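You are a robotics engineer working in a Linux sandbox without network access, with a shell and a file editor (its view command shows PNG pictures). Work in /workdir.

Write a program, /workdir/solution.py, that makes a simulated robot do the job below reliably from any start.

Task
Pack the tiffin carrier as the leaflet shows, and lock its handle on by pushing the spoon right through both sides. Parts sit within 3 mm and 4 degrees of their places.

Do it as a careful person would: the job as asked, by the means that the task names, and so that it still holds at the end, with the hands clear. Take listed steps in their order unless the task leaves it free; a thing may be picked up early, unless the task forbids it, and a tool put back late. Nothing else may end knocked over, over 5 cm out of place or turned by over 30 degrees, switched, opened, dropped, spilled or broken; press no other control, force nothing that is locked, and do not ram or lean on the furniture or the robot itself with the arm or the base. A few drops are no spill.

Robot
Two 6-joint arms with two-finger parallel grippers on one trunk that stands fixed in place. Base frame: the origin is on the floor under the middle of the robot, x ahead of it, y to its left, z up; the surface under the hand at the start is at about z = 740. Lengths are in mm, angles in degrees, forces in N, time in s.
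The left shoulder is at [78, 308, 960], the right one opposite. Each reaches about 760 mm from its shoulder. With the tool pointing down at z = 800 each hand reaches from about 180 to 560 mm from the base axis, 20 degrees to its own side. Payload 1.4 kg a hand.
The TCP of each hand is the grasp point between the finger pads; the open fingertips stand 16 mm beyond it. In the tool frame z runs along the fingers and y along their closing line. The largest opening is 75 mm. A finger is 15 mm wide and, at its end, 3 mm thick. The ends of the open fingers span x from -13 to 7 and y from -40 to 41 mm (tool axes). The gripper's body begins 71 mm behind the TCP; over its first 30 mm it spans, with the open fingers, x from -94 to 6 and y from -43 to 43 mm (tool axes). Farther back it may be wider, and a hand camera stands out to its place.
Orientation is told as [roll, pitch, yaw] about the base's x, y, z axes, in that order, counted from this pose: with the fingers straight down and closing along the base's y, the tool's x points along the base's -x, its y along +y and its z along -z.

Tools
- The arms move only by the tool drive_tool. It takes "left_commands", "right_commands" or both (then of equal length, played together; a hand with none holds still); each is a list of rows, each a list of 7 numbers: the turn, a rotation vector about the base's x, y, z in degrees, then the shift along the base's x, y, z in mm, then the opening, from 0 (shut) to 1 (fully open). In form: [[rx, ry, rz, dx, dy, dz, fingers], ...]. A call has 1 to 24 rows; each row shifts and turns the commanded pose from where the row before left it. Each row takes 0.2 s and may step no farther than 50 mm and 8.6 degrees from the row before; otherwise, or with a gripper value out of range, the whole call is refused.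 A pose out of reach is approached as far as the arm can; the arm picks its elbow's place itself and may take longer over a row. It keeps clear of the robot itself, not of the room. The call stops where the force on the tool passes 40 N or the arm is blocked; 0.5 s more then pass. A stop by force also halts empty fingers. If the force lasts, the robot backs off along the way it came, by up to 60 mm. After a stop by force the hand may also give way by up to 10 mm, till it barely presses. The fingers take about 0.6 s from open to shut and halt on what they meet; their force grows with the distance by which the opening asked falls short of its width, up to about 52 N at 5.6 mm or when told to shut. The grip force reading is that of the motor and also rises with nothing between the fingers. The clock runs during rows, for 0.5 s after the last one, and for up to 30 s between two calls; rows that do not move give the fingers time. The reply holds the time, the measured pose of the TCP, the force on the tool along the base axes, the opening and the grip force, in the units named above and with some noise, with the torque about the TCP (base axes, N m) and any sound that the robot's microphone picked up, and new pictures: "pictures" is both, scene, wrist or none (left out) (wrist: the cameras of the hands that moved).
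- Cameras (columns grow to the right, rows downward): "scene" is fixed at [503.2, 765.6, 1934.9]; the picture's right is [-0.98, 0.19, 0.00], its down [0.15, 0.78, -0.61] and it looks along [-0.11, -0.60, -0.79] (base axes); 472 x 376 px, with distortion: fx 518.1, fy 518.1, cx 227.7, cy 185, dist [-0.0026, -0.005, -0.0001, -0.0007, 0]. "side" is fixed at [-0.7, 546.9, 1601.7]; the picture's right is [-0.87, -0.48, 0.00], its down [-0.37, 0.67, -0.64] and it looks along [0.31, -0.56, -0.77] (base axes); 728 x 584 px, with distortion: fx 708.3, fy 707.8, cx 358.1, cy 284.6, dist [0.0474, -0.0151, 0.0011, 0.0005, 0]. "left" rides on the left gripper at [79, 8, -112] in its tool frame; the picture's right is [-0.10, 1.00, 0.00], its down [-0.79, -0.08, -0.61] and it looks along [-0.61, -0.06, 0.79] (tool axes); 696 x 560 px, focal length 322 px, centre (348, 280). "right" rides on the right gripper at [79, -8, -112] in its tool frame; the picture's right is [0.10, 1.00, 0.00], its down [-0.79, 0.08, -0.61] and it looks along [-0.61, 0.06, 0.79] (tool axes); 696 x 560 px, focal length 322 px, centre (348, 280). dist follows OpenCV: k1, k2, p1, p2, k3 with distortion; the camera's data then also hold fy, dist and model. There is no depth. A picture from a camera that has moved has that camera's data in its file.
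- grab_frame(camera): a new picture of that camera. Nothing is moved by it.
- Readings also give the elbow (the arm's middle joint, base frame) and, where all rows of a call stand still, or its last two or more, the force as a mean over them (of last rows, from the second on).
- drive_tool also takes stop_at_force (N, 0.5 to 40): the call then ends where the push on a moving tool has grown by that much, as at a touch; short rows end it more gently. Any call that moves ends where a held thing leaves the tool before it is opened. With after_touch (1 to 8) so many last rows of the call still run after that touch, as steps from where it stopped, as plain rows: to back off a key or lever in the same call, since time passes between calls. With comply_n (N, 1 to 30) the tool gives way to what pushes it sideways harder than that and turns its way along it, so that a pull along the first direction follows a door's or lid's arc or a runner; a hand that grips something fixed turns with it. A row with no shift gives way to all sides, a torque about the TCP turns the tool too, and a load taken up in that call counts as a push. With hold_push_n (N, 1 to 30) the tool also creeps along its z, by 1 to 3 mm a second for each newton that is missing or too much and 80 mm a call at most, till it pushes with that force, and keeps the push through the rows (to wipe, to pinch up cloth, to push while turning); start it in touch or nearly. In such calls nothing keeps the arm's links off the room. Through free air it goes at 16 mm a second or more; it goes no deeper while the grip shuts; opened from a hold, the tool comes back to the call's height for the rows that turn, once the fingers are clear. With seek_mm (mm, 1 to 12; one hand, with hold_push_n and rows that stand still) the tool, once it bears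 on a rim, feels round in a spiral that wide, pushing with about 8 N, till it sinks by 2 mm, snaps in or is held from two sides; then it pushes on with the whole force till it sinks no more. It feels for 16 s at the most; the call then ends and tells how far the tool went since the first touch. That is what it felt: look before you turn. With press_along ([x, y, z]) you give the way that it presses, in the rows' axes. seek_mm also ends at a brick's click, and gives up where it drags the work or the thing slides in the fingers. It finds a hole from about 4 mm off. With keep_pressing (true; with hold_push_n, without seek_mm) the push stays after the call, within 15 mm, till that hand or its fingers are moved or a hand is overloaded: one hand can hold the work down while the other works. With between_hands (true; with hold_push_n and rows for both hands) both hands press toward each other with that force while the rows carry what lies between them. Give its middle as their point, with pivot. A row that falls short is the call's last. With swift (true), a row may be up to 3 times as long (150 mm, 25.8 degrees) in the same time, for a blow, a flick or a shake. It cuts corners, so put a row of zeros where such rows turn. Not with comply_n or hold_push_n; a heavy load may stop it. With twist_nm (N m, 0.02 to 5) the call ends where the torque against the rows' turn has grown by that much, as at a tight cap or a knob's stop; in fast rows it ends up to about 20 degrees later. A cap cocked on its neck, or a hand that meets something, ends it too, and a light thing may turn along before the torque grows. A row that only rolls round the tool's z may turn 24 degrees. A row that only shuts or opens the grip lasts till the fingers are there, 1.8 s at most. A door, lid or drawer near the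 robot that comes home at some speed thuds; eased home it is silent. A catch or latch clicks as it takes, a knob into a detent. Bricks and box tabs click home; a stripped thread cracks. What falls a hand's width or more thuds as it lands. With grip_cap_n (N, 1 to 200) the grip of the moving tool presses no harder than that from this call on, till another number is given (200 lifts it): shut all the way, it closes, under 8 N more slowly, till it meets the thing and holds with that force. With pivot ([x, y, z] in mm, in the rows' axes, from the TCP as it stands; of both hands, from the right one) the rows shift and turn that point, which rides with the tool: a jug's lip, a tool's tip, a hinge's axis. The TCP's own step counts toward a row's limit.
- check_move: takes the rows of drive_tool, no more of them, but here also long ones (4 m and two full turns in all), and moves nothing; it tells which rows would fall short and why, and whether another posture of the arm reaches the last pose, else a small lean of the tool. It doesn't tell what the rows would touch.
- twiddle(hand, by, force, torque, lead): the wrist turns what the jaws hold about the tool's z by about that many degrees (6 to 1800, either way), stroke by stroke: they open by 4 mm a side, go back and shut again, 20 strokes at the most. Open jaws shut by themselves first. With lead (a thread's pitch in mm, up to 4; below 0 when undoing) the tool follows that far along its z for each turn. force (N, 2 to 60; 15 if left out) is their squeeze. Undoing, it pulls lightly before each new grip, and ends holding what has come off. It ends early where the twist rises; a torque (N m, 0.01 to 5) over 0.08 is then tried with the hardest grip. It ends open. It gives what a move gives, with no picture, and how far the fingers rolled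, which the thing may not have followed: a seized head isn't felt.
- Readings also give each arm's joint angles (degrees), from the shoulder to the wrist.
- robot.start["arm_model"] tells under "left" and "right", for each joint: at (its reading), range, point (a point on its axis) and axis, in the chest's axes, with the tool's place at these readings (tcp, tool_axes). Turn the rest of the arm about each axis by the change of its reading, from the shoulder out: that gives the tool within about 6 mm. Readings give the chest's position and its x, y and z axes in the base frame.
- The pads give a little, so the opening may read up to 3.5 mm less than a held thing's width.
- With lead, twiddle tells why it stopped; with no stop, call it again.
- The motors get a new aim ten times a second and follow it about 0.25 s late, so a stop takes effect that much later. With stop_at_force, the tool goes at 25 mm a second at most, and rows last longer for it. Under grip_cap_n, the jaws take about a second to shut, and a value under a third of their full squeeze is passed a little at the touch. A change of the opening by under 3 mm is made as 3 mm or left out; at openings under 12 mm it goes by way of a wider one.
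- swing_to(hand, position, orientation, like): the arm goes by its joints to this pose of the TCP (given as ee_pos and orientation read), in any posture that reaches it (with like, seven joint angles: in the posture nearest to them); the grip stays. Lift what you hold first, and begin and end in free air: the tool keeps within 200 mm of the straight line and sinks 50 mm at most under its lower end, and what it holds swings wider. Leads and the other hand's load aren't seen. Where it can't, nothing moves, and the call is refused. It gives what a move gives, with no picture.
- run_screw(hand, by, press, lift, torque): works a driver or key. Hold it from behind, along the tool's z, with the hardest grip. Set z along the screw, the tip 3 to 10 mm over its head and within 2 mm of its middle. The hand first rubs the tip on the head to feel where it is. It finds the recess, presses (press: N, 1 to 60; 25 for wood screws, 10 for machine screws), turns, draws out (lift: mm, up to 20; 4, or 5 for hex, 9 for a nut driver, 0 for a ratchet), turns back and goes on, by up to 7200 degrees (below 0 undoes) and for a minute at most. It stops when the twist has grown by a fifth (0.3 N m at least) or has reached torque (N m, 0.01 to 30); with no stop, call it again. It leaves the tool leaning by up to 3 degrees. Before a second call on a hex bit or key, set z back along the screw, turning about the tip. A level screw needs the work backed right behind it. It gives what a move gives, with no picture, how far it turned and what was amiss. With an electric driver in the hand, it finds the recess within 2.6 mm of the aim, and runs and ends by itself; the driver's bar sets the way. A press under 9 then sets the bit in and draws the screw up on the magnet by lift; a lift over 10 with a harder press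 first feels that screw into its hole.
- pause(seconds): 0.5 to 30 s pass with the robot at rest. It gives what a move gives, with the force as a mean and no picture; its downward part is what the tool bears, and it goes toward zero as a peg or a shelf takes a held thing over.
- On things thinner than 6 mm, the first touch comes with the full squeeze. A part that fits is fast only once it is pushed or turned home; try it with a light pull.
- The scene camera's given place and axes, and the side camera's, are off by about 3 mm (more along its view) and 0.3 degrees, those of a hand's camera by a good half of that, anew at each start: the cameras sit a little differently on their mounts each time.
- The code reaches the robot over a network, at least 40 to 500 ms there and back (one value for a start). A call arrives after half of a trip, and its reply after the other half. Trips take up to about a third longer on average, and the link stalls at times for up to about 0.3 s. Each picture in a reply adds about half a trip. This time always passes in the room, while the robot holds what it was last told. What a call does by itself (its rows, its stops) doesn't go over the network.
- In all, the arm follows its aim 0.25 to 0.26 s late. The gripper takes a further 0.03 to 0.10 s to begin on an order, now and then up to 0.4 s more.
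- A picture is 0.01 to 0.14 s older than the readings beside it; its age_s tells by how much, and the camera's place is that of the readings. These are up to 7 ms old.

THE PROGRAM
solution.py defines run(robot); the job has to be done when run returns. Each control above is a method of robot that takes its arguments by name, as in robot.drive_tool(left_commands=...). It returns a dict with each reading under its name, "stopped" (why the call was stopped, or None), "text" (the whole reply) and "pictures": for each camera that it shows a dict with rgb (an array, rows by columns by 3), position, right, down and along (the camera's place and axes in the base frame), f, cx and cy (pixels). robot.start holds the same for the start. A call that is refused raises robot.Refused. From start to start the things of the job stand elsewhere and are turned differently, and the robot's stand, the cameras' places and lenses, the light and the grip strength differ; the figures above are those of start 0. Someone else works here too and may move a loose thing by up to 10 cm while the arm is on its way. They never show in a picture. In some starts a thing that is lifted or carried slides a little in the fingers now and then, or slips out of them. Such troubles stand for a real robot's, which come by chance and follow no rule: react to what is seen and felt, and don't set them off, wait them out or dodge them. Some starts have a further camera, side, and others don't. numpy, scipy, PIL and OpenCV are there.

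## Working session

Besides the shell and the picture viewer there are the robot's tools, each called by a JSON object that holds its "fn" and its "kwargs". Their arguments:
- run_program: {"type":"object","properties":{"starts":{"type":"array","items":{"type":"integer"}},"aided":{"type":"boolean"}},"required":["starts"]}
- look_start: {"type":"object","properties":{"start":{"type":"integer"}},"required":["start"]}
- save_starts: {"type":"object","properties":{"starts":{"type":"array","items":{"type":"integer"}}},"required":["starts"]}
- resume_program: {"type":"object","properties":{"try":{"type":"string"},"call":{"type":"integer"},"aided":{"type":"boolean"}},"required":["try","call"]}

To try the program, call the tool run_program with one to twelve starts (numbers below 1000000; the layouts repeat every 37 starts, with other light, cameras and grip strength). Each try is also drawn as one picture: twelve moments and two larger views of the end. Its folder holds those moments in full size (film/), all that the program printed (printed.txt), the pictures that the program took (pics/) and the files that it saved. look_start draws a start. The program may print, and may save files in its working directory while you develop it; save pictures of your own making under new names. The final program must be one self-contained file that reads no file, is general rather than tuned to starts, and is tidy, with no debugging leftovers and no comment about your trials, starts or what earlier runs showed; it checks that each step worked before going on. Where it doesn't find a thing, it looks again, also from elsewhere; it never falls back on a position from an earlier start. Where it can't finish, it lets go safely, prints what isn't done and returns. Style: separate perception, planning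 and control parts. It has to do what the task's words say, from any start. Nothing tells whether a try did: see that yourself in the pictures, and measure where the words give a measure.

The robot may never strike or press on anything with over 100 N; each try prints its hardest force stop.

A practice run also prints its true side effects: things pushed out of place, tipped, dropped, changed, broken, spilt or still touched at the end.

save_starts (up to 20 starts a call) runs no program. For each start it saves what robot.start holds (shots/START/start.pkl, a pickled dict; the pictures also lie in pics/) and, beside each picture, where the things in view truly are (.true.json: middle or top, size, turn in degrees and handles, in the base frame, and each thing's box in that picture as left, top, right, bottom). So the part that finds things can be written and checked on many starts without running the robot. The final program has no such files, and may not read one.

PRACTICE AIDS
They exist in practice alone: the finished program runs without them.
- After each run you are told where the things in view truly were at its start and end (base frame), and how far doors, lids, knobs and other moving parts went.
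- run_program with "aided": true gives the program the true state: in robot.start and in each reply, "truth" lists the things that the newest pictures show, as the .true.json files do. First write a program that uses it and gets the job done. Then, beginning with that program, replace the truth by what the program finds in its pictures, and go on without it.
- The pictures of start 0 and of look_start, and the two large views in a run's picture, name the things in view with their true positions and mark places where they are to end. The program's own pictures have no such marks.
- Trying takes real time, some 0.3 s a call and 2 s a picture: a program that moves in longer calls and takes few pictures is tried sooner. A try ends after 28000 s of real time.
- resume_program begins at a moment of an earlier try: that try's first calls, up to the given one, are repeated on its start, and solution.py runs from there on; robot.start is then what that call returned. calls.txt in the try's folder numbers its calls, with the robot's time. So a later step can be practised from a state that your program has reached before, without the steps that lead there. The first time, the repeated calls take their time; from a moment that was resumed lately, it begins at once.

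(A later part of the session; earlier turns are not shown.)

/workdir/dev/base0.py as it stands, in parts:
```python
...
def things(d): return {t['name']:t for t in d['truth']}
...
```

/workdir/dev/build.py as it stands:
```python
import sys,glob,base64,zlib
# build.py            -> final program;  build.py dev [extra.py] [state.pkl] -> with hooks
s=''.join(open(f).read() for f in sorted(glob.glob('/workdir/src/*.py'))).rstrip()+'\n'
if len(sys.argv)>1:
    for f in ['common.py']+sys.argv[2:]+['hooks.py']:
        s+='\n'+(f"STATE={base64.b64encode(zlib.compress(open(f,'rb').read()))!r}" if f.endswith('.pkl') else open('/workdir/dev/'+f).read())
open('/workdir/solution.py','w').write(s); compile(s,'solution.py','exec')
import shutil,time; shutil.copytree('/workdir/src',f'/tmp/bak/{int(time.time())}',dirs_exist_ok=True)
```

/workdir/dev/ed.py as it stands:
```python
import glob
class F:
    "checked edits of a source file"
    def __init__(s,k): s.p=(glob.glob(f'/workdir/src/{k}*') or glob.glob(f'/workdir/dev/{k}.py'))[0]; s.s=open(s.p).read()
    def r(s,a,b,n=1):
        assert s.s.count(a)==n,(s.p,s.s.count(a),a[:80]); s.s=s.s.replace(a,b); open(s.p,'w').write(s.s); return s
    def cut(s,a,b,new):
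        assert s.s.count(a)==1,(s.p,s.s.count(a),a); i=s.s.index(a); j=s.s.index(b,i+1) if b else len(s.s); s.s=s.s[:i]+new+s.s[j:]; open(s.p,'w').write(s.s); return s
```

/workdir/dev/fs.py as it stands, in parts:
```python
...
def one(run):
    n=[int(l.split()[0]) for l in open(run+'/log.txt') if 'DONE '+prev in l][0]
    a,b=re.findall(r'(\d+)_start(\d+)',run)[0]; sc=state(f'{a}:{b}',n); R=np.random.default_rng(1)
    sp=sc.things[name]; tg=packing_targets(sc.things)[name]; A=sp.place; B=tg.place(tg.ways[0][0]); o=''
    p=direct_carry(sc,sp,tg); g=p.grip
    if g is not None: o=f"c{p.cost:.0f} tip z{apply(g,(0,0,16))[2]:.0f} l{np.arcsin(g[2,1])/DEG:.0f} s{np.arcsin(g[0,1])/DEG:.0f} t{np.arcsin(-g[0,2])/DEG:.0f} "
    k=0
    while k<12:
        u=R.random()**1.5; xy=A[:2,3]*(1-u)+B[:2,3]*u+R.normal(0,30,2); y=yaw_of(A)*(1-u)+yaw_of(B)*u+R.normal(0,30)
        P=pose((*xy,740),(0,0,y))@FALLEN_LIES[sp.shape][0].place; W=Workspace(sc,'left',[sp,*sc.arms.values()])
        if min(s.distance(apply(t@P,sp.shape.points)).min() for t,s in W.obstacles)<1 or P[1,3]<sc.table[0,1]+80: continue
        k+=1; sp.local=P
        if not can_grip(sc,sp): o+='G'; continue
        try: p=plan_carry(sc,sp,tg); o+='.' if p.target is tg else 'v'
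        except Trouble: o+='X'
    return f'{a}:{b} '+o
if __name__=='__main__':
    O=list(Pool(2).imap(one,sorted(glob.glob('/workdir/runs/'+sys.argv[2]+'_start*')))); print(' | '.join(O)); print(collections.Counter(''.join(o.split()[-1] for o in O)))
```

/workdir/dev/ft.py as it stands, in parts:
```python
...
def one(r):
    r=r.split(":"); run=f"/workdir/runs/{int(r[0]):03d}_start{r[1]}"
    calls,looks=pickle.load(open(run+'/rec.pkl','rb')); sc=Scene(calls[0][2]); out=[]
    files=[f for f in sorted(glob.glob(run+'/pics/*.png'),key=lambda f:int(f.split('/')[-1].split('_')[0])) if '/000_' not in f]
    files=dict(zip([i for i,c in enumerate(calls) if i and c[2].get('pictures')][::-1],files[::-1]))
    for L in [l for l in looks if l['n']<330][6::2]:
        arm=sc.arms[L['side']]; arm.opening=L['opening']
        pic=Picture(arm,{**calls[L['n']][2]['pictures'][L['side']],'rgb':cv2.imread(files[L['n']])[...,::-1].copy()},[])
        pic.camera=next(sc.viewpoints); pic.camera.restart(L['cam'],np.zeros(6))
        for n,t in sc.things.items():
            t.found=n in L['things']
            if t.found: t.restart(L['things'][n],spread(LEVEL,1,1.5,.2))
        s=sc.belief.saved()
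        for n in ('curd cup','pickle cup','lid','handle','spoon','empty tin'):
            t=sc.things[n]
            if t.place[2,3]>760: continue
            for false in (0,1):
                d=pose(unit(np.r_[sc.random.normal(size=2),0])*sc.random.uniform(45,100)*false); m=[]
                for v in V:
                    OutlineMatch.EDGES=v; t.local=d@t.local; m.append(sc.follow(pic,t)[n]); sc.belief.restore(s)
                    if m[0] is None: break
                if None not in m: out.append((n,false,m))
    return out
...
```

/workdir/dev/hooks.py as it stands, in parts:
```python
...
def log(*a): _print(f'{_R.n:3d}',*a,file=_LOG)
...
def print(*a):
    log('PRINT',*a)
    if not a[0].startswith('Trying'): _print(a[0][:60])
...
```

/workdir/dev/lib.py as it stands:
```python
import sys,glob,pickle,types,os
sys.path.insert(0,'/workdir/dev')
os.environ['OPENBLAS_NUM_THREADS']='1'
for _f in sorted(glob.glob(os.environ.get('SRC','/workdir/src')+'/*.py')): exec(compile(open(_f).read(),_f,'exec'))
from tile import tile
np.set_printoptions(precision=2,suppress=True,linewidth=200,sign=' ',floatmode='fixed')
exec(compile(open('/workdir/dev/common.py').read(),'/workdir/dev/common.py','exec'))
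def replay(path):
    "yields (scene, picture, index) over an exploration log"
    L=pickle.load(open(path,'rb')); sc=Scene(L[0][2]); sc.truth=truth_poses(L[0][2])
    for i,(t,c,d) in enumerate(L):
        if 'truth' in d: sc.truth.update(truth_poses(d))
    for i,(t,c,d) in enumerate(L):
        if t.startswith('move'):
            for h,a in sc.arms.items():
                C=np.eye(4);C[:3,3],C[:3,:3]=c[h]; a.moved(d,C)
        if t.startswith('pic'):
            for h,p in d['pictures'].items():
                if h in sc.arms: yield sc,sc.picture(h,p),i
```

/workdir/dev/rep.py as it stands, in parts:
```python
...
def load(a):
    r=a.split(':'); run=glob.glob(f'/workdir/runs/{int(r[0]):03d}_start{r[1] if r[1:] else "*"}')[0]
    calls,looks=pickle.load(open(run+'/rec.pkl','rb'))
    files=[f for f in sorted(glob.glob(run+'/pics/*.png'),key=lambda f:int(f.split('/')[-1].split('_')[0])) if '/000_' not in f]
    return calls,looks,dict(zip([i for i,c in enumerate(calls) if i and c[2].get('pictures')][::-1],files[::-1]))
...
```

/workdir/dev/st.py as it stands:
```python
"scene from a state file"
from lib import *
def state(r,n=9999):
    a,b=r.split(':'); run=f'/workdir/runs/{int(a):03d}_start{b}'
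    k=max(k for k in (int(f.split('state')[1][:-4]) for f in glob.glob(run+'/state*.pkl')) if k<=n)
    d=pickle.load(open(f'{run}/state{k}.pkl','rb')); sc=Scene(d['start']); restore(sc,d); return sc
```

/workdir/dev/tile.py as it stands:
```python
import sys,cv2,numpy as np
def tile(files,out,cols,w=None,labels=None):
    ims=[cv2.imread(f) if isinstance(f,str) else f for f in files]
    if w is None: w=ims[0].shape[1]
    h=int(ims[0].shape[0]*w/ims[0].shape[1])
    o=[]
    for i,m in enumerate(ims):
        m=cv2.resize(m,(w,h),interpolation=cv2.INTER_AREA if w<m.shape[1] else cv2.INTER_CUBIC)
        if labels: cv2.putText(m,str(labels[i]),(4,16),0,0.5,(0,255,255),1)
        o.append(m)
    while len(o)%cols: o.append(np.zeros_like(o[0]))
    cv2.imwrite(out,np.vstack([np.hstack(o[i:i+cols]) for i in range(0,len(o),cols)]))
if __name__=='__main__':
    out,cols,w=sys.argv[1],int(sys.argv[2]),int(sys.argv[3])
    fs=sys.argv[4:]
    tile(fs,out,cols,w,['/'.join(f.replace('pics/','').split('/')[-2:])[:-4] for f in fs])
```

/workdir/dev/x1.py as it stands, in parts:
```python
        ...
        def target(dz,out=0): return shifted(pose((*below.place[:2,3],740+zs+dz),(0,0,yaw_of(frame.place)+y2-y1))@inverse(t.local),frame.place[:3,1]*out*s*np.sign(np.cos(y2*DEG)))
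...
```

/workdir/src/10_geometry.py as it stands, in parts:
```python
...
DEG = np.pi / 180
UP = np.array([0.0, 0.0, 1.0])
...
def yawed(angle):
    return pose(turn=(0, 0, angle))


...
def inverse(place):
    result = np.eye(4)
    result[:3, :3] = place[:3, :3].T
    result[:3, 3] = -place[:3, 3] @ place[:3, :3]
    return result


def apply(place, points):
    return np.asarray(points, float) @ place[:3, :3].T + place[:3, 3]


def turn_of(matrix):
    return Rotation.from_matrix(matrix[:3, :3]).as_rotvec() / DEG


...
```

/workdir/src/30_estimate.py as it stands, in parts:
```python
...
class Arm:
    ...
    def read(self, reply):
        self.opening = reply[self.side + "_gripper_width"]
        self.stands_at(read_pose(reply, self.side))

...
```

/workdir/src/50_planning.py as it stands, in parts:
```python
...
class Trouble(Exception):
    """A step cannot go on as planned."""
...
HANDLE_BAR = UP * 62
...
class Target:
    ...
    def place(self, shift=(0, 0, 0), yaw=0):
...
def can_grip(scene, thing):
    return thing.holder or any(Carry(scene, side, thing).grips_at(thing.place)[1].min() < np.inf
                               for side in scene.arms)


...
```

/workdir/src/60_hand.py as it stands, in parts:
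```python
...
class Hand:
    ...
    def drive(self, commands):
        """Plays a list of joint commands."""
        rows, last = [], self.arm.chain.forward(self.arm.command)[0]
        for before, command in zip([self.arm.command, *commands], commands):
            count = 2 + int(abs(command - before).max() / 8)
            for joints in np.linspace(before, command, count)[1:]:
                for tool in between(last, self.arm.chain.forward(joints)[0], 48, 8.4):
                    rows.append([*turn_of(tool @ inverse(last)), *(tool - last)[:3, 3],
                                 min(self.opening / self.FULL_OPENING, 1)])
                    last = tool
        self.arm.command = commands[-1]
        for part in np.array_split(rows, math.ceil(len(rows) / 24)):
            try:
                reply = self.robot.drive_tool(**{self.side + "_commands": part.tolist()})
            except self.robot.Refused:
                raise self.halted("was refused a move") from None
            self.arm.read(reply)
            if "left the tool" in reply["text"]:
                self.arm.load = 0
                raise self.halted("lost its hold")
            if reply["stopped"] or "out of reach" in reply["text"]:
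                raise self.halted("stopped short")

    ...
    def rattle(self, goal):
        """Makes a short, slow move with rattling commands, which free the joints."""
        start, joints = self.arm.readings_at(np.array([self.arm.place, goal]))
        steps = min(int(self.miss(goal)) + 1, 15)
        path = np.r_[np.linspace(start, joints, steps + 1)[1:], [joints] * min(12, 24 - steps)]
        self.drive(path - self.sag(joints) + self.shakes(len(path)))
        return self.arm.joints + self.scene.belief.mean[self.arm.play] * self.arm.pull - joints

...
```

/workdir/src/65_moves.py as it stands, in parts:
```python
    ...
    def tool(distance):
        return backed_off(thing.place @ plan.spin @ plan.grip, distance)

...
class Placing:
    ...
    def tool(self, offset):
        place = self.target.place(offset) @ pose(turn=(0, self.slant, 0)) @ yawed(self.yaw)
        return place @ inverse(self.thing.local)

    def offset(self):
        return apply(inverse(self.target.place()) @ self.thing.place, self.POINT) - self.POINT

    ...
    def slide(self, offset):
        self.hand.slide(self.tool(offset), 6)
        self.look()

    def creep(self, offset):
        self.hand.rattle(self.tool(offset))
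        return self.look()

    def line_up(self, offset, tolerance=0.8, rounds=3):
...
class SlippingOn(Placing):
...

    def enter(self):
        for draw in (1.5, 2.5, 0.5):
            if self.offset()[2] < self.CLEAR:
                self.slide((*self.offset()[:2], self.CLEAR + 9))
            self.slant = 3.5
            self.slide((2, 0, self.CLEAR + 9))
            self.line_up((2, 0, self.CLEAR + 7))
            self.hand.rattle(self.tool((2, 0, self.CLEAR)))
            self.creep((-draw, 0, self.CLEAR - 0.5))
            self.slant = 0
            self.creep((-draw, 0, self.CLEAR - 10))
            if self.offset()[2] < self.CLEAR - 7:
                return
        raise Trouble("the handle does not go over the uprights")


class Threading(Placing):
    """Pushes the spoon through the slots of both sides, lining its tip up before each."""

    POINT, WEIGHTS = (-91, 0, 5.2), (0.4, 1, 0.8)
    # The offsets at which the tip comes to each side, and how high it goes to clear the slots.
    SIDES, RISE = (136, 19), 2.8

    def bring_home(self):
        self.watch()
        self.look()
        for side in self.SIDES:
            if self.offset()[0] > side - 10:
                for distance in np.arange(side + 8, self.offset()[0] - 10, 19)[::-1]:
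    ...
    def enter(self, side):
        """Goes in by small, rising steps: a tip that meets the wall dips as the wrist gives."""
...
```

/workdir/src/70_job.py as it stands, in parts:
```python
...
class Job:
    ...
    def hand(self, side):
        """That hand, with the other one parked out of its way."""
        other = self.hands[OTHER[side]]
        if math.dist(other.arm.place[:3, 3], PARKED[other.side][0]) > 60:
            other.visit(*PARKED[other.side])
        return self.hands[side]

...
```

```bash
cd /workdir && cat > dev/hd.py <<'E'
"handle entries: pose (frame axes; x,y,z over CLEAR, roll, pitch, yaw) before and after each lowering"
from lib import *
for run in sorted(glob.glob('/workdir/runs/'+sys.argv[1]+'_start*')):
    if not os.path.exists(run+'/rec.pkl'): continue
    calls,looks=pickle.load(open(run+'/rec.pkl','rb')); T=[]
    for L in looks:
        if 'handle' in L['things'] and 'frame' in L['things'] and 9<L['opening']<20:
            t=inverse(L['things']['frame'])@L['things']['handle']
            if t[0,0]<0: t=t@yawed(180)
            g=inverse(L['things']['frame'])@L['tool']
            if t[2,3]>170 and np.hypot(*t[:2,3])<15: T.append((L['n'],np.r_[t[:3,3]-[0,0,212],turn_of(t)],L['side'][0]+'%.0f'%(np.arcsin(-g[0,2])/DEG)))
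    o=[]
    for (n,a,s),(m,b,_) in zip(T,T[1:]):
        if a[2]<2.5 and a[4]>2.2 and b[2]<4 and m-n<=3: o.append(f"({a[0]:.1f},{a[1]:.1f},{a[2]:.1f} r{a[3]:.0f} y{a[5]:.1f})"+('>' if b[2]<-7 else f"X({b[0]:.0f},{b[1]:.0f},{b[2]:.0f} p{b[4]:.0f} y{b[5]:.0f})"))
    if T: print(run.split('/')[-1][1:].replace('_start',':'),T[0][2],*o)
E
python3 dev/hd.py "02[246]"
```

```text
22:101 l-56 (0.1,-1.7,1.5 r0 y-0.2)>
22:102 r40 (-2.0,-1.3,0.3 r0 y0.1)>
22:104 l-56 (-0.6,0.5,-2.5 r-0 y-0.0)>
22:105 r40 (-0.6,0.2,0.8 r0 y-0.4)X(-1,-1,-6 p-0 y-0) (-0.4,0.2,-1.4 r0 y-0.5)X(-0,-1,-6 p0 y-0) (0.0,0.6,1.0 r-0 y-0.4)>
22:106 r40 (-0.1,-0.5,0.0 r0 y-0.3)>
22:109 r49 (-0.6,1.1,-1.2 r-0 y-0.2)>
22:92 l-48 (0.0,-0.0,-0.2 r-0 y-0.1)>
22:98 r57 (-0.5,0.9,-1.0 r0 y-0.1)>
22:99 r40 (-1.2,1.3,-1.3 r0 y-0.1)>
24:106 l-55 (-0.9,1.4,0.0 r0 y-0.2)X(4,3,1 p-1 y-0) (-1.2,-2.0,-1.8 r0 y-0.2)>
24:107 r56 (-0.5,0.4,-0.8 r0 y-0.1)>
24:108 r40 (-0.4,-1.2,0.5 r-0 y0.2)>
24:110 l56 (-1.0,0.4,-2.5 r-0 y-0.2)>
24:111 r40 (0.0,-0.4,-0.5 r-0 y-0.2)>
24:112 r48 (-1.3,2.5,-0.2 r0 y-0.3)X(-2,1,-6 p1 y-0) (-1.7,1.7,-0.2 r0 y-0.4)>
24:113 r40 (-1.2,-0.5,-1.8 r0 y0.1)>
24:114 l-56 (0.4,3.5,1.4 r1 y-0.1)X(3,3,3 p-2 y-0) (-0.3,-0.9,-1.9 r0 y-0.2)>
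24:115 l-40 (-0.4,-0.6,-1.2 r-0 y-0.4)>
24:91 r40 (-1.8,1.3,-0.6 r0 y-0.1)>
24:92 l-48 (0.6,0.5,0.0 r0 y-0.2)X(4,3,1 p-1 y-0) (-0.5,-0.4,0.1 r0 y-0.3)>
24:98 r55 (-0.6,0.3,-0.9 r-0 y0.0)>
26:116 r40 (-0.6,1.5,-0.8 r0 y-0.2)>
26:117 r57 (-1.9,-0.3,-2.1 r0 y0.2)X(-2,-0,-7 p0 y0) (-1.6,1.9,-1.9 r-0 y0.2)>
26:118 l-48 (-0.9,0.2,-2.0 r0 y0.2)X(-0,0,-6 p-1 y0) (-1.0,0.2,-1.1 r-0 y-0.4)>
26:119 r56 (-0.8,-0.4,-0.3 r0 y0.2)X(-1,-0,-7 p0 y-0) (-1.0,0.2,-1.7 r-0 y0.2)>
26:120 l-48 (-0.8,-0.3,-0.9 r-0 y-0.1)X(0,-1,-7 p-1 y0) (-0.3,1.0,1.1 r0 y-0.1)X(0,4,1 p-1 y-0) (-0.0,-0.4,-2.1 r-0 y0.1)X(2,3,1 p-1 y-0) (0.2,0.8,0.4 r0 y-0.0)X(2,1,1 p-1 y-0) (-0.1,1.0,-0.9 r0 y0.1)X(-1,-1,-6 p-1 y0) (1.4,0.7,-1.1 r0 y-0.2)X(4,4,2 p-1 y-0) (-0.5,-0.3,-1.1 r-0 y-0.2)>
26:121 r40 (-0.5,-0.6,0.4 r-0 y-0.1)>
26:122 r40 (-0.2,-0.3,0.8 r0 y-0.1)>
26:123 r40 (-1.5,0.7,-0.9 r0 y0.0)>
26:124 r40 (-0.2,-2.2,0.0 r-0 y-0.0)>
26:125 r40 (-1.8,-0.3,0.1 r-0 y-0.1)>
26:126 r64 (-0.2,0.2,-1.7 r-0 y-0.1)>
26:127 r40 (-1.3,0.2,-0.2 r0 y0.1)>
```

```bash
cd /workdir && sed "s/('>' if b\[2\]<-7 else/(f'>{b[2]:.1f}' if b[2]<-3 else/" dev/hd.py > dev/hd2.py && python3 dev/hd2.py "02[01246]" | grep -oE '>-?[0-9.]+' | tr -d '>' | sort -n | tr '\n' ' '; rm dev/hd2.py; echo; dev/lq 24:112 425 470 "true" | sed -E 's/ yaw [-0-9.\/]*//g' | cut -c1-1500
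```

```text
-30.2 -29.2 -17.5 -15.9 -15.8 -12.2 -12.1 -11.9 -11.7 -11.5 -11.3 -11.3 -11.1 -11.0 -10.8 -10.7 -10.7 -10.6 -10.5 -10.5 -10.5 -10.5 -10.4 -10.3 -10.3 -10.2 -10.0 -10.0 -10.0 -10.0 -9.9 -9.8 -9.8 -9.8 -9.7 -9.7 -9.7 -9.6 -9.5 -9.4 -9.2 -9.1 -8.8 -8.8 -8.7 -8.7 -8.1 -7.8 -7.4 -6.7 -6.6 -6.5 -6.5 -6.4 -6.2 -6.2 -6.2 -5.9 -5.9 
e [-186.7 -143.4 65.4] t1.7 true [-188.6 -142.8 66] t2 e [-1.9 3.2 276.9] t0.2 true [-3.3 3.8 277] t0 e [-1.7 0.7 277.6] t0.4 true [-2.7 1.6 278] t0 e [-2.5 1 277.7] t0.4 true [-2.7 1.6 278] t0 e [3.1 -1.8 254.9] t3.4 true [2.8 -0.2 255] t3 e [2.8 -0.5 254.4] t3.4 true [2.8 -0.2 255] t3 e [4.1 -0.6 253.9] t3.5 true [3.6 0.5 255] t3 e [3.5 -0.4 253.9] t3.5 true [3.6 0.5 255] t3 e [0.7 0.8 246.4] t3.3 true [0.2 2.8 247] t3 e [0.7 2.5 246.2] t3.4 true [0.2 2.8 247] t3 e [-1 0 240.4] t0.5 true [-1.3 1.5 241] t0 e [-1.5 0.8 240] t0.6 true [-1.3 1.5 241] t0 e [-2.6 1.8 255.9] t0.3 true [-3.3 3.8 256] t0 e [-3.4 3.2 255.5] t0.3 true [-3.3 3.8 256] t0 e [3.7 0.1 255.8] t3.5 true [3.6 0.5 256] t3 e [3.1 0.2 255.7] t3.5 true [3.6 0.5 256] t3 e [4.1 -0.3 253.9] t3.5 true [3.7 1.9 254] t3 e [3.4 0.9 253.6] t3.5 true [3.7 1.9 254] t3 e [4.5 0.8 253.5] t3.5 true [3.7 1.9 254] t3 e [3.9 1.3 253.5] t3.7 true [3.7 1.9 254] t3 e [3.9 0.5 253.6] t3.7 true [3.7 1.9 254] t3 e [3.4 1.5 253.6] t3.8 true [3.7 1.9 254] t3 e [1 0.4 246.3] t3.5 true [0.9 2.1 247] t3 
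```

```bash
cd /workdir && cat > /tmp/e.py <<'E'
import sys; sys.path.insert(0,'/workdir/dev')
from ed import *
f=F('65')
f.cut('''    def enter(self):''','''class Threading''','''    def enter(self):
        """Hooks the sleeve under the wrist first: a hand that bears down gives way from there."""
        near = -np.sign(self.hand.arm.place[:3, 2] @ self.target.place()[:3, 0])
        for draw in (1.5, 2.5, 0.5):
            if self.offset()[2] < self.CLEAR:
                self.slide((*self.offset()[:2], self.CLEAR + 9))
            self.slant = 3.5 * near
            self.slide((2 * near, 0, self.CLEAR + 9))
            self.line_up((2 * near, 0, self.CLEAR + 7))
            self.hand.rattle(self.tool((2 * near, 0, self.CLEAR)))
            self.creep((-draw * near, 0, self.CLEAR - 0.5))
            self.slant = 0
            if self.sinks(near * np.array([-draw, 1, 0])):
                return
        raise Trouble("the handle does not go over the uprights")

    def sinks(self, shifts):
        """Lowers the sleeves; if they catch under the uprights' tips, tries the next shift."""
        for shift in shifts:
            self.creep((shift, 0, self.CLEAR - 10))
            depth = self.CLEAR - self.offset()[2]
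            if not 4 < depth < 7.3:
                return depth > 4
            self.hand.rattle(self.tool(UP * (self.CLEAR - 5)))
        return False


''')
F('fs').r("if not can_grip(sc,sp): o+='G'; continue","""if not can_grip(sc,sp):
            o+='G'; c=apply(P,HANDLE_BAR if name=='handle' else (69,0,0))
            if os.environ.get('V'): print('G',c[:2].round(),'y%.0f'%y,'fr%.0f'%math.dist(c[:2],sc.things['frame'].place[:2,3]),'lf%.0f'%(-96-apply(inverse(sc.things['leaflet'].place),c)[1]),flush=True)
            continue""")
E
python3 /tmp/e.py && python3 dev/build.py dev && V=1 python3 dev/fs.py handle "026" | grep "^G" | sed -E 's/\.00//g; s/ +/ /g' | tr '\n' ';'
```

```text
G [ 550 20] y30 fr206 lf4;G [459 -23] y25 fr107 lf96;G [ 430 57] y-22 fr74 lf154;G [ 481 36] y-37 fr88 lf103;G [ 621 139] y76 fr281 lf15;G [ 642 176] y82 fr323 lf-7;G [ 463 17] y-15 fr89 lf171;G [ 608 164] y32 fr267 lf-22;G [509 -5] y-33 fr102 lf125;G [ 663 169] y67 fr332 lf-28;G [ 630 127] y66 fr278 lf5;G [ 426 54] y15 fr94 lf167;G [ 473 21] y-5 fr93 lf117;G [ 415 51] y-37 fr84 lf165;G [ 467 34] y-52 fr96 lf113;G [ 508 -127] y0 fr103 lf71;G [ 462 8] y9 fr105 lf206;G [505 -22] y-11 fr114 lf165;G [ 597 16] y66 fr196 lf64;G [500 -49] y5 fr85 lf162;G [543 -76] y-16 fr97 lf119;G [ 586 12] y48 fr185 lf75;G [479 -6] y9 fr92 lf170;G [ 562 58] y48 fr193 lf87;
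```

```bash
cd /workdir && cat > /tmp/a.py <<'E'
import sys; sys.path.insert(0,'/workdir/dev')
from lib import *
o=[]
for run in sorted(glob.glob('/workdir/runs/0[12]*_start*')):
    if not os.path.exists(run+'/rec.pkl'): continue
    calls,looks=pickle.load(open(run+'/rec.pkl','rb')); L=open(run+'/log.txt').read().split('\n')
    for n,(k,kw,d) in enumerate(calls):
        if k=='drive_tool' and 'left the tool' in d['text']:
            s=list(kw)[0].split('_')[0]
            name=[l.split()[2] for l in L if ' PLAN ' in l and int(l.split()[0])<n][-1]
            o.append(f"{run[-12:].split('/')[-1].replace('_start',':')} {name[:4]} z{d[s+'_ee_pos'][2]-740:.0f}"+('' if any('DONE '+name in l for l in L) else '!'))
print('; '.join(o))
E
python3 /tmp/a.py
```

```text
014:4 bean z79!; 019:4 empt z78; 019:40 empt z144; 019:40 pick z58; 019:43 spin z107; 019:43 pick z60; 019:44 empt z155!; 019:44 empt z138!; 020:47 empt z141; 020:51 spin z79; 020:52 pick z170; 021:102 hand z155!; 021:103 curd z63; 021:104 pick z57!; 021:92 rice z144!; 022:104 spin z87; 022:106 spoo z213!; 022:109 spin z122; 022:91 rice z117; 022:92 curd z56; 022:92 curd z57; 022:92 hand z120; 024:106 empt z166; 024:111 empt z71; 024:111 curd z103; 024:91 curd z48; 024:92 rice z97; 024:92 bean z82; 024:92 empt z76; 026:120 bean z80; 026:122 empt z74; 026:123 rice z77; 026:124 rice z90; 026:127 empt z73
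```

```bash
cd /workdir && python3 dev/build.py dev && (timeout 400 python3 dev/mock.py 21 5 32 | tail -20); awk 'length>100' src/*.py; wc -l src/*.py; ls runs | tail -20
```

```text
21 cpu14 sim501 p145 fr:r20 ri:l35 sp:r27 be:l31 em:r20 pi:r61> pi:r32 cu:r31 li:r19 ha:r38 sp:r28 
5 cpu12 sim520 p145 li:r24 fr:l28 ri:l29 sp:r26 be:l24 em:r21 pi:r36 cu:r43 li:r26 ha:l27 sp:r42 
32 cpu29 sim496 p145 fr:r18 ri:r38 sp:r28 be:r22 em:r20 pi:r39 cu:r27 li:r18 ha:l41> ha:r23 sp:r26 
   258 src/10_geometry.py
   186 src/20_shapes.py
   221 src/30_estimate.py
   527 src/40_vision.py
   477 src/50_planning.py
   170 src/60_hand.py
   212 src/65_moves.py
   201 src/70_job.py
  2252 total
024_start115
024_start91
024_start92
024_start98
025_start106
026_start116
026_start117
026_start118
026_start119
026_start120
026_start121
026_start122
026_start123
026_start124
026_start125
026_start126
026_start127
027_start126
028_start126
029_start126
```

{"fn": "run_program", "kwargs": {"starts": [128,129,130,131,132,133,134,135,136,137,138,139]}}

```text
start 128: the program ran to its end; ended at 1036 s after 479 calls; force stops 0; side effects: none; picture: runs/030_start128/film.png
truly, at the start (base frame, mm): tiffin frame middle [398.0, -142.0, 846.0], turned 99.0 degrees; rice tin middle [242.0, 148.0, 762.0], turned -91.0 degrees; spinach tin middle [238.0, -213.0, 762.0], turned 154.0 degrees; bean tin middle [485.0, 54.0, 762.0], turned -7.0 degrees; empty tin middle [409.0, -286.0, 762.0], turned -96.0 degrees; curd cup middle [530.0, -421.0, 753.0], turned 15.0 degrees; pickle cup middle [335.0, -465.0, 753.0], turned 49.0 degrees; tiffin lid middle [249.0, -65.0, 753.0], turned -92.0 degrees; tiffin handle middle [365.0, 75.0, 774.0], turned -106.0 degrees;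 locking spoon middle [510.0, -230.0, 760.0], turned -90.0 degrees; spoon rest middle [510.0, -218.0, 750.0], turned -90.0 degrees; tiffin leaflet middle [672.0, -82.0, 873.0], turned -90.0 degrees
truly, at the end (base frame, mm): tiffin frame middle [396.0, -144.0, 846.0], turned 47.0 degrees; rice tin middle [396.0, -143.0, 770.0], turned -112.0 degrees; spinach tin middle [396.0, -144.0, 809.0], turned -168.0 degrees; bean tin middle [396.0, -144.0, 848.0], turned 32.0 degrees; empty tin middle [396.0, -144.0, 887.0], turned -79.0 degrees; pickle cup middle [378.0, -162.0, 885.0], turned 177.0 degrees; tiffin lid middle [396.0, -143.0, 917.0], turned -165.0 degrees; tiffin handle middle [396.0, -143.0, 954.0], turned -133.0 degrees; locking spoon middle [385.0, -156.0, 931.0], turned -133.0 degrees; spoon rest middle [510.0, -218.0, 750.0], turned -90.0 degrees
The carrier is packed and its handle is locked on.

start 129: the program ran to its end; ended at 956 s after 436 calls; force stops 0; side effects: none; picture: runs/030_start129/film.png
truly, at the start (base frame, mm): tiffin frame middle [402.0, -17.0, 846.0], turned -92.0 degrees; rice tin middle [269.0, 224.0, 762.0], turned -7.0 degrees; spinach tin middle [256.0, -87.0, 762.0], turned 167.0 degrees; bean tin middle [400.0, 178.0, 762.0], turned -91.0 degrees; empty tin middle [404.0, -175.0, 762.0], turned -85.0 degrees; curd cup middle [244.0, -310.0, 753.0], turned 171.0 degrees; pickle cup middle [490.0, -307.0, 753.0], turned 75.0 degrees; tiffin lid middle [264.0, 71.0, 753.0], turned 98.0 degrees; tiffin handle middle [656.0, 233.0, 774.0], turned 151.0 degrees; locking spoon middle [529.0, -135.0, 760.0], turned -92.0 degrees; spoon rest middle [529.0, -123.0, 750.0], turned -92.0 degrees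; tiffin leaflet middle [675.0, -85.0, 873.0], turned -89.0 degrees
truly, at the end (base frame, mm): tiffin frame middle [402.0, -15.0, 846.0], turned -92.0 degrees; rice tin middle [402.0, -14.0, 770.0], turned -75.0 degrees; spinach tin middle [402.0, -15.0, 809.0], turned -105.0 degrees; bean tin middle [402.0, -15.0, 848.0], turned -139.0 degrees; empty tin middle [402.0, -14.0, 887.0], turned -76.0 degrees; curd cup middle [403.0, 10.0, 885.0], turned -17.0 degrees; tiffin lid middle [402.0, -14.0, 917.0], turned 65.0 degrees; tiffin handle middle [402.0, -14.0, 954.0], turned 88.0 degrees; locking spoon middle [402.0, -31.0, 931.0], turned -93.0 degrees; spoon rest middle [529.0, -123.0, 750.0], turned -92.0 degrees
The carrier is packed and its handle is locked on.

start 130: the program ran to its end; ended at 1100 s after 553 calls; force stops 0; side effects: none; picture: runs/030_start130/film.png
truly, at the start (base frame, mm): tiffin frame middle [502.0, -17.0, 846.0], turned -99.0 degrees; rice tin middle [367.0, 237.0, 762.0], turned -73.0 degrees; spinach tin middle [346.0, -198.0, 762.0], turned 3.0 degrees; bean tin middle [546.0, 149.0, 762.0], turned -75.0 degrees; empty tin middle [503.0, -205.0, 762.0], turned -142.0 degrees; curd cup middle [410.0, -329.0, 753.0], turned 32.0 degrees; pickle cup middle [383.0, -35.0, 753.0], turned -176.0 degrees; tiffin lid middle [344.0, 83.0, 753.0], turned -90.0 degrees; tiffin handle middle [647.0, 241.0, 774.0], turned 89.0 degrees; locking spoon middle [639.0, -145.0, 760.0], turned -93.0 degrees; spoon rest middle [640.0, -132.0, 750.0], turned -93.0 degrees
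truly, at the end (base frame, mm): tiffin frame middle [412.0, -59.0, 846.0], turned -125.0 degrees; rice tin middle [413.0, -59.0, 770.0], turned 144.0 degrees; spinach tin middle [412.0, -58.0, 809.0], turned -21.0 degrees; bean tin middle [412.0, -58.0, 848.0], turned -114.0 degrees; empty tin middle [411.0, -58.0, 887.0], turned -122.0 degrees; curd cup middle [426.0, -39.0, 885.0], turned 83.0 degrees; pickle cup middle [399.0, -78.0, 885.0], turned 111.0 degrees; tiffin lid middle [412.0, -58.0, 917.0], turned -105.0 degrees; tiffin handle middle [412.0, -59.0, 954.0], turned -124.0 degrees; locking spoon middle [404.0, -72.0, 931.0], turned -124.0 degrees
The carrier is packed and its handle is locked on.

start 131: the program ran to its end; ended at 878 s after 387 calls; force stops 0; side effects: none; picture: runs/030_start131/film.png
truly, at the start (base frame, mm): tiffin frame middle [415.0, -154.0, 846.0], turned -96.0 degrees; rice tin middle [438.0, 28.0, 762.0], turned -92.0 degrees; spinach tin middle [274.0, -187.0, 762.0], turned -96.0 degrees; bean tin middle [256.0, 117.0, 762.0], turned 90.0 degrees; empty tin middle [229.0, -354.0, 762.0], turned 106.0 degrees; curd cup middle [462.0, -436.0, 753.0], turned -172.0 degrees; pickle cup middle [344.0, -348.0, 753.0], turned 121.0 degrees; tiffin lid middle [259.0, -28.0, 753.0], turned -95.0 degrees; tiffin handle middle [427.0, 144.0, 774.0], turned -8.0 degrees; locking spoon middle [516.0, -289.0, 760.0], turned -93.0 degrees; spoon rest middle [517.0, -276.0, 750.0], turned -93.0 degrees; tiffin leaflet middle [668.0, -170.0, 873.0], turned -88.0 degrees
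truly, at the end (base frame, mm): tiffin frame middle [417.0, -153.0, 846.0], turned -131.0 degrees; rice tin middle [418.0, -153.0, 770.0], turned -56.0 degrees; spinach tin middle [417.0, -152.0, 809.0], turned -58.0 degrees; bean tin middle [417.0, -153.0, 848.0], turned 61.0 degrees; empty tin middle [417.0, -153.0, 887.0], turned -83.0 degrees; curd cup middle [433.0, -134.0, 885.0], turned -63.0 degrees; pickle cup middle [401.0, -172.0, 885.0], turned 180.0 degrees; tiffin lid middle [418.0, -153.0, 917.0], turned -167.0 degrees; tiffin handle middle [418.0, -152.0, 954.0], turned 49.0 degrees; locking spoon middle [407.0, -165.0, 931.0], turned -131.0 degrees; spoon rest middle [517.0, -276.0, 750.0], turned -93.0 degrees; tiffin leaflet middle [668.0, -170.0, 873.0], turned -88.0 degrees
The carrier is packed and its handle is locked on.

start 132: the program ran to its end; ended at 1293 s after 540 calls; force stops 0; side effects: none; picture: runs/030_start132/film.png
truly, at the start (base frame, mm): tiffin frame middle [438.0, -68.0, 846.0], turned -85.0 degrees; rice tin middle [343.0, 180.0, 762.0], turned -118.0 degrees; spinach tin middle [299.0, -205.0, 762.0], turned 179.0 degrees; bean tin middle [520.0, 89.0, 762.0], turned 105.0 degrees; empty tin middle [443.0, -308.0, 762.0], turned 15.0 degrees; curd cup middle [317.0, -305.0, 753.0], turned -2.0 degrees; pickle cup middle [266.0, -379.0, 753.0], turned 92.0 degrees; tiffin lid middle [277.0, -15.0, 753.0], turned 50.0 degrees; tiffin handle middle [536.0, 217.0, 774.0], turned 19.0 degrees; locking spoon middle [556.0, -127.0, 760.0], turned -90.0 degrees; spoon rest middle [556.0, -114.0, 750.0], turned -90.0 degrees
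truly, at the end (base frame, mm): tiffin frame middle [426.0, -64.0, 846.0], turned -123.0 degrees; rice tin middle [425.0, -63.0, 770.0], turned 108.0 degrees; spinach tin middle [425.0, -63.0, 809.0], turned 165.0 degrees; bean tin middle [425.0, -63.0, 848.0], turned 96.0 degrees; empty tin middle [425.0, -62.0, 887.0], turned 85.0 degrees; curd cup middle [438.0, -43.0, 885.0], turned 122.0 degrees; pickle cup middle [412.0, -84.0, 885.0], turned -123.0 degrees; tiffin lid middle [425.0, -62.0, 917.0], turned 5.0 degrees; tiffin handle middle [426.0, -63.0, 954.0], turned 56.0 degrees; locking spoon middle [416.0, -79.0, 931.0], turned -124.0 degrees; spoon rest middle [556.0, -114.0, 750.0], turned -90.0 degrees
The carrier is packed and its handle is locked on.

start 133: the program ran to its end; ended at 898 s after 421 calls; force stops 0; side effects: none; picture: runs/030_start133/film.png
truly, at the start (base frame, mm): tiffin frame middle [510.0, -121.0, 846.0], turned -104.0 degrees; rice tin middle [358.0, 117.0, 762.0], turned 119.0 degrees; spinach tin middle [361.0, -214.0, 762.0], turned -178.0 degrees; bean tin middle [582.0, 33.0, 762.0], turned -79.0 degrees; empty tin middle [517.0, -270.0, 762.0], turned -100.0 degrees; curd cup middle [632.0, -387.0, 753.0], turned -27.0 degrees; pickle cup middle [484.0, -450.0, 753.0], turned -132.0 degrees; tiffin lid middle [343.0, -34.0, 753.0], turned -2.0 degrees; tiffin handle middle [512.0, 161.0, 774.0], turned -6.0 degrees; locking spoon middle [620.0, -213.0, 760.0], turned -89.0 degrees; spoon rest middle [620.0, -201.0, 750.0], turned -89.0 degrees
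truly, at the end (base frame, mm): tiffin frame middle [450.0, -117.0, 846.0], turned -134.0 degrees; rice tin middle [451.0, -117.0, 770.0], turned 37.0 degrees; spinach tin middle [452.0, -117.0, 809.0], turned -161.0 degrees; bean tin middle [451.0, -117.0, 848.0], turned -96.0 degrees; empty tin middle [452.0, -118.0, 887.0], turned -78.0 degrees; curd cup middle [466.0, -100.0, 885.0], turned 31.0 degrees; pickle cup middle [433.0, -135.0, 885.0], turned -90.0 degrees; tiffin lid middle [451.0, -118.0, 917.0], turned -20.0 degrees; tiffin handle middle [451.0, -118.0, 954.0], turned 45.0 degrees; locking spoon middle [438.0, -130.0, 931.0], turned -135.0 degrees
The carrier is packed and its handle is locked on.

start 134: the program ran to its end; ended at 911 s after 475 calls; force stops 0; side effects: none; picture: runs/030_start134/film.png
truly, at the start (base frame, mm): tiffin frame middle [500.0, -12.0, 846.0], turned -77.0 degrees; rice tin middle [363.0, 152.0, 762.0], turned 80.0 degrees; spinach tin middle [468.0, -323.0, 762.0], turned 77.0 degrees; bean tin middle [520.0, 175.0, 762.0], turned 8.0 degrees; empty tin middle [476.0, -167.0, 762.0], turned -97.0 degrees; curd cup middle [355.0, -26.0, 753.0], turned 167.0 degrees; pickle cup middle [341.0, -321.0, 753.0], turned 132.0 degrees; tiffin lid middle [336.0, -162.0, 753.0], turned -170.0 degrees; tiffin handle middle [614.0, 103.0, 774.0], turned -89.0 degrees; locking spoon middle [637.0, -142.0, 760.0], turned -95.0 degrees; spoon rest middle [638.0, -130.0, 750.0], turned -95.0 degrees
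truly, at the end (base frame, mm): tiffin frame middle [408.0, -57.0, 846.0], turned -124.0 degrees; rice tin middle [408.0, -56.0, 770.0], turned -34.0 degrees; spinach tin middle [408.0, -57.0, 809.0], turned 163.0 degrees; bean tin middle [407.0, -57.0, 848.0], turned -41.0 degrees; empty tin middle [408.0, -57.0, 887.0], turned -51.0 degrees; curd cup middle [422.0, -36.0, 885.0], turned -166.0 degrees; pickle cup middle [395.0, -76.0, 885.0], turned -170.0 degrees; tiffin lid middle [408.0, -56.0, 917.0], turned 172.0 degrees; tiffin handle middle [408.0, -56.0, 954.0], turned 56.0 degrees; locking spoon middle [637.0, -142.0, 760.0], turned -95.0 degrees
Stopped: the spoon would not go into its place. Not done: sp

start 135: the program ran to its end; ended at 1371 s after 551 calls; force stops 0; side effects: none; picture: runs/030_start135/film.png
truly, at the start (base frame, mm): tiffin frame middle [510.0, -62.0, 846.0], turned -80.0 degrees; rice tin middle [366.0, 211.0, 762.0], turned -147.0 degrees; spinach tin middle [391.0, -280.0, 762.0], turned 110.0 degrees; bean tin middle [534.0, 84.0, 762.0], turned -84.0 degrees; empty tin middle [573.0, -373.0, 762.0], turned 21.0 degrees; curd cup middle [518.0, -248.0, 753.0], turned 38.0 degrees; pickle cup middle [403.0, -401.0, 753.0], turned -88.0 degrees; tiffin lid middle [340.0, -23.0, 753.0], turned -90.0 degrees; tiffin handle middle [522.0, 225.0, 774.0], turned 41.0 degrees; locking spoon middle [615.0, -181.0, 760.0], turned -87.0 degrees; spoon rest middle [614.0, -169.0, 750.0], turned -87.0 degrees
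truly, at the end (base frame, mm): tiffin frame middle [452.0, -103.0, 846.0], turned -132.0 degrees; rice tin middle [453.0, -102.0, 770.0], turned 176.0 degrees; spinach tin middle [453.0, -102.0, 809.0], turned 126.0 degrees; bean tin middle [452.0, -102.0, 848.0], turned -112.0 degrees; empty tin middle [453.0, -102.0, 887.0], turned 43.0 degrees; curd cup middle [468.0, -85.0, 885.0], turned 74.0 degrees; pickle cup middle [437.0, -121.0, 885.0], turned -51.0 degrees; tiffin lid middle [453.0, -102.0, 917.0], turned -108.0 degrees; tiffin handle middle [453.0, -102.0, 954.0], turned 48.0 degrees; locking spoon middle [441.0, -115.0, 931.0], turned -131.0 degrees
The carrier is packed and its handle is locked on.

start 136: the program ran to its end; ended at 945 s after 436 calls; force stops 0; side effects: none; picture: runs/030_start136/film.png
truly, at the start (base frame, mm): tiffin frame middle [455.0, -141.0, 846.0], turned -94.0 degrees; rice tin middle [308.0, 18.0, 762.0], turned -85.0 degrees; spinach tin middle [300.0, -190.0, 762.0], turned 94.0 degrees; bean tin middle [502.0, 4.0, 762.0], turned -78.0 degrees; empty tin middle [453.0, -303.0, 762.0], turned -83.0 degrees; curd cup middle [565.0, -387.0, 753.0], turned 62.0 degrees; pickle cup middle [341.0, -329.0, 753.0], turned -84.0 degrees; tiffin lid middle [476.0, 157.0, 753.0], turned -153.0 degrees; tiffin handle middle [662.0, 177.0, 774.0], turned 162.0 degrees; locking spoon middle [559.0, -189.0, 760.0], turned -84.0 degrees; spoon rest middle [558.0, -176.0, 750.0], turned -84.0 degrees; tiffin leaflet middle [708.0, -116.0, 873.0], turned -89.0 degrees
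truly, at the end (base frame, mm): tiffin frame middle [411.0, -110.0, 846.0], turned -92.0 degrees; rice tin middle [411.0, -109.0, 770.0], turned -105.0 degrees; spinach tin middle [411.0, -110.0, 809.0], turned 112.0 degrees; bean tin middle [411.0, -110.0, 848.0], turned -66.0 degrees; empty tin middle [412.0, -110.0, 887.0], turned -5.0 degrees; curd cup middle [413.0, -86.0, 885.0], turned 163.0 degrees; pickle cup middle [411.0, -134.0, 885.0], turned 13.0 degrees; tiffin lid middle [412.0, -110.0, 917.0], turned 165.0 degrees; tiffin handle middle [412.0, -109.0, 954.0], turned 87.0 degrees; locking spoon middle [412.0, -127.0, 931.0], turned -92.0 degrees; spoon rest middle [558.0, -176.0, 750.0], turned -84.0 degrees
The carrier is packed and its handle is locked on.

start 137: the program ran to its end; ended at 730 s after 400 calls; force stops 0; side effects: none; picture: runs/030_start137/film.png
truly, at the start (base frame, mm): tiffin frame middle [471.0, -133.0, 846.0], turned -92.0 degrees; rice tin middle [305.0, 142.0, 762.0], turned 88.0 degrees; spinach tin middle [259.0, -229.0, 762.0], turned -111.0 degrees; bean tin middle [485.0, 21.0, 762.0], turned -3.0 degrees; empty tin middle [443.0, -329.0, 762.0], turned 152.0 degrees; curd cup middle [331.0, -429.0, 753.0], turned 85.0 degrees; pickle cup middle [429.0, -454.0, 753.0], turned 102.0 degrees; tiffin lid middle [310.0, -45.0, 753.0], turned -112.0 degrees; tiffin handle middle [440.0, 133.0, 774.0], turned -18.0 degrees; locking spoon middle [567.0, -204.0, 760.0], turned -91.0 degrees; spoon rest middle [567.0, -191.0, 750.0], turned -91.0 degrees
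truly, at the end (base frame, mm): tiffin frame middle [424.0, -145.0, 846.0], turned -133.0 degrees; rice tin middle [425.0, -145.0, 770.0], turned 106.0 degrees; spinach tin middle [424.0, -145.0, 809.0], turned -124.0 degrees; bean tin middle [425.0, -145.0, 848.0], turned -62.0 degrees; empty tin middle [425.0, -145.0, 887.0], turned -165.0 degrees; curd cup middle [440.0, -128.0, 885.0], turned -147.0 degrees; pickle cup middle [407.0, -163.0, 885.0], turned 167.0 degrees; tiffin lid middle [424.0, -145.0, 917.0], turned -134.0 degrees; tiffin handle middle [426.0, -145.0, 954.0], turned 47.0 degrees; locking spoon middle [413.0, -157.0, 931.0], turned -134.0 degrees; spoon rest middle [567.0, -191.0, 750.0], turned -91.0 degrees
The carrier is packed and its handle is locked on.

start 138: the program ran to its end; ended at 781 s after 424 calls; force stops 0; side effects: none; picture: runs/030_start138/film.png
truly, at the start (base frame, mm): tiffin frame middle [418.0, -100.0, 846.0], turned -93.0 degrees; rice tin middle [287.0, 131.0, 762.0], turned 74.0 degrees; spinach tin middle [253.0, -217.0, 762.0], turned -87.0 degrees; bean tin middle [466.0, 54.0, 762.0], turned 20.0 degrees; empty tin middle [400.0, -275.0, 762.0], turned -85.0 degrees; curd cup middle [240.0, -352.0, 753.0], turned 68.0 degrees; pickle cup middle [539.0, -362.0, 753.0], turned -96.0 degrees; tiffin lid middle [207.0, -35.0, 753.0], turned 117.0 degrees; tiffin handle middle [500.0, 166.0, 774.0], turned -173.0 degrees; locking spoon middle [536.0, -230.0, 760.0], turned -89.0 degrees; spoon rest middle [536.0, -217.0, 750.0], turned -89.0 degrees; tiffin leaflet middle [681.0, -116.0, 873.0], turned -91.0 degrees
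truly, at the end (base frame, mm): tiffin frame middle [478.0, -79.0, 846.0], turned -102.0 degrees; rice tin middle [478.0, -80.0, 770.0], turned 32.0 degrees; spinach tin middle [478.0, -80.0, 809.0], turned 71.0 degrees; bean tin middle [478.0, -80.0, 848.0], turned 23.0 degrees; empty tin middle [478.0, -81.0, 887.0], turned 13.0 degrees; curd cup middle [483.0, -57.0, 885.0], turned 147.0 degrees; pickle cup middle [473.0, -104.0, 885.0], turned -19.0 degrees; tiffin lid middle [478.0, -81.0, 917.0], turned -99.0 degrees; tiffin handle middle [479.0, -78.0, 954.0], turned -102.0 degrees; locking spoon middle [475.0, -96.0, 931.0], turned -102.0 degrees; spoon rest middle [536.0, -217.0, 750.0], turned -89.0 degrees
The carrier is packed and its handle is locked on.

start 139: the program ran to its end; ended at 1025 s after 508 calls; force stops 0; side effects: none; picture: runs/030_start139/film.png
truly, at the start (base frame, mm): tiffin frame middle [518.0, -86.0, 846.0], turned -97.0 degrees; rice tin middle [366.0, 195.0, 762.0], turned -4.0 degrees; spinach tin middle [345.0, -252.0, 762.0], turned -124.0 degrees; bean tin middle [547.0, 89.0, 762.0], turned 26.0 degrees; empty tin middle [520.0, -256.0, 762.0], turned -87.0 degrees; curd cup middle [387.0, -400.0, 753.0], turned 131.0 degrees; pickle cup middle [511.0, -376.0, 753.0], turned -16.0 degrees; tiffin lid middle [355.0, -75.0, 753.0], turned -127.0 degrees; tiffin handle middle [522.0, 230.0, 774.0], turned 149.0 degrees; locking spoon middle [623.0, -124.0, 760.0], turned -92.0 degrees; spoon rest middle [623.0, -112.0, 750.0], turned -92.0 degrees
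truly, at the end (base frame, mm): tiffin frame middle [413.0, -118.0, 846.0], turned -130.0 degrees; rice tin middle [414.0, -118.0, 770.0], turned -46.0 degrees; spinach tin middle [414.0, -118.0, 809.0], turned -148.0 degrees; bean tin middle [414.0, -119.0, 848.0], turned -14.0 degrees; empty tin middle [414.0, -119.0, 887.0], turned -74.0 degrees; curd cup middle [428.0, -101.0, 885.0], turned -113.0 degrees; pickle cup middle [398.0, -136.0, 885.0], turned 33.0 degrees; tiffin lid middle [413.0, -118.0, 917.0], turned -119.0 degrees; tiffin handle middle [415.0, -118.0, 954.0], turned -130.0 degrees; locking spoon middle [404.0, -131.0, 931.0], turned -131.0 degrees
The carrier is packed and its handle is locked on.
```

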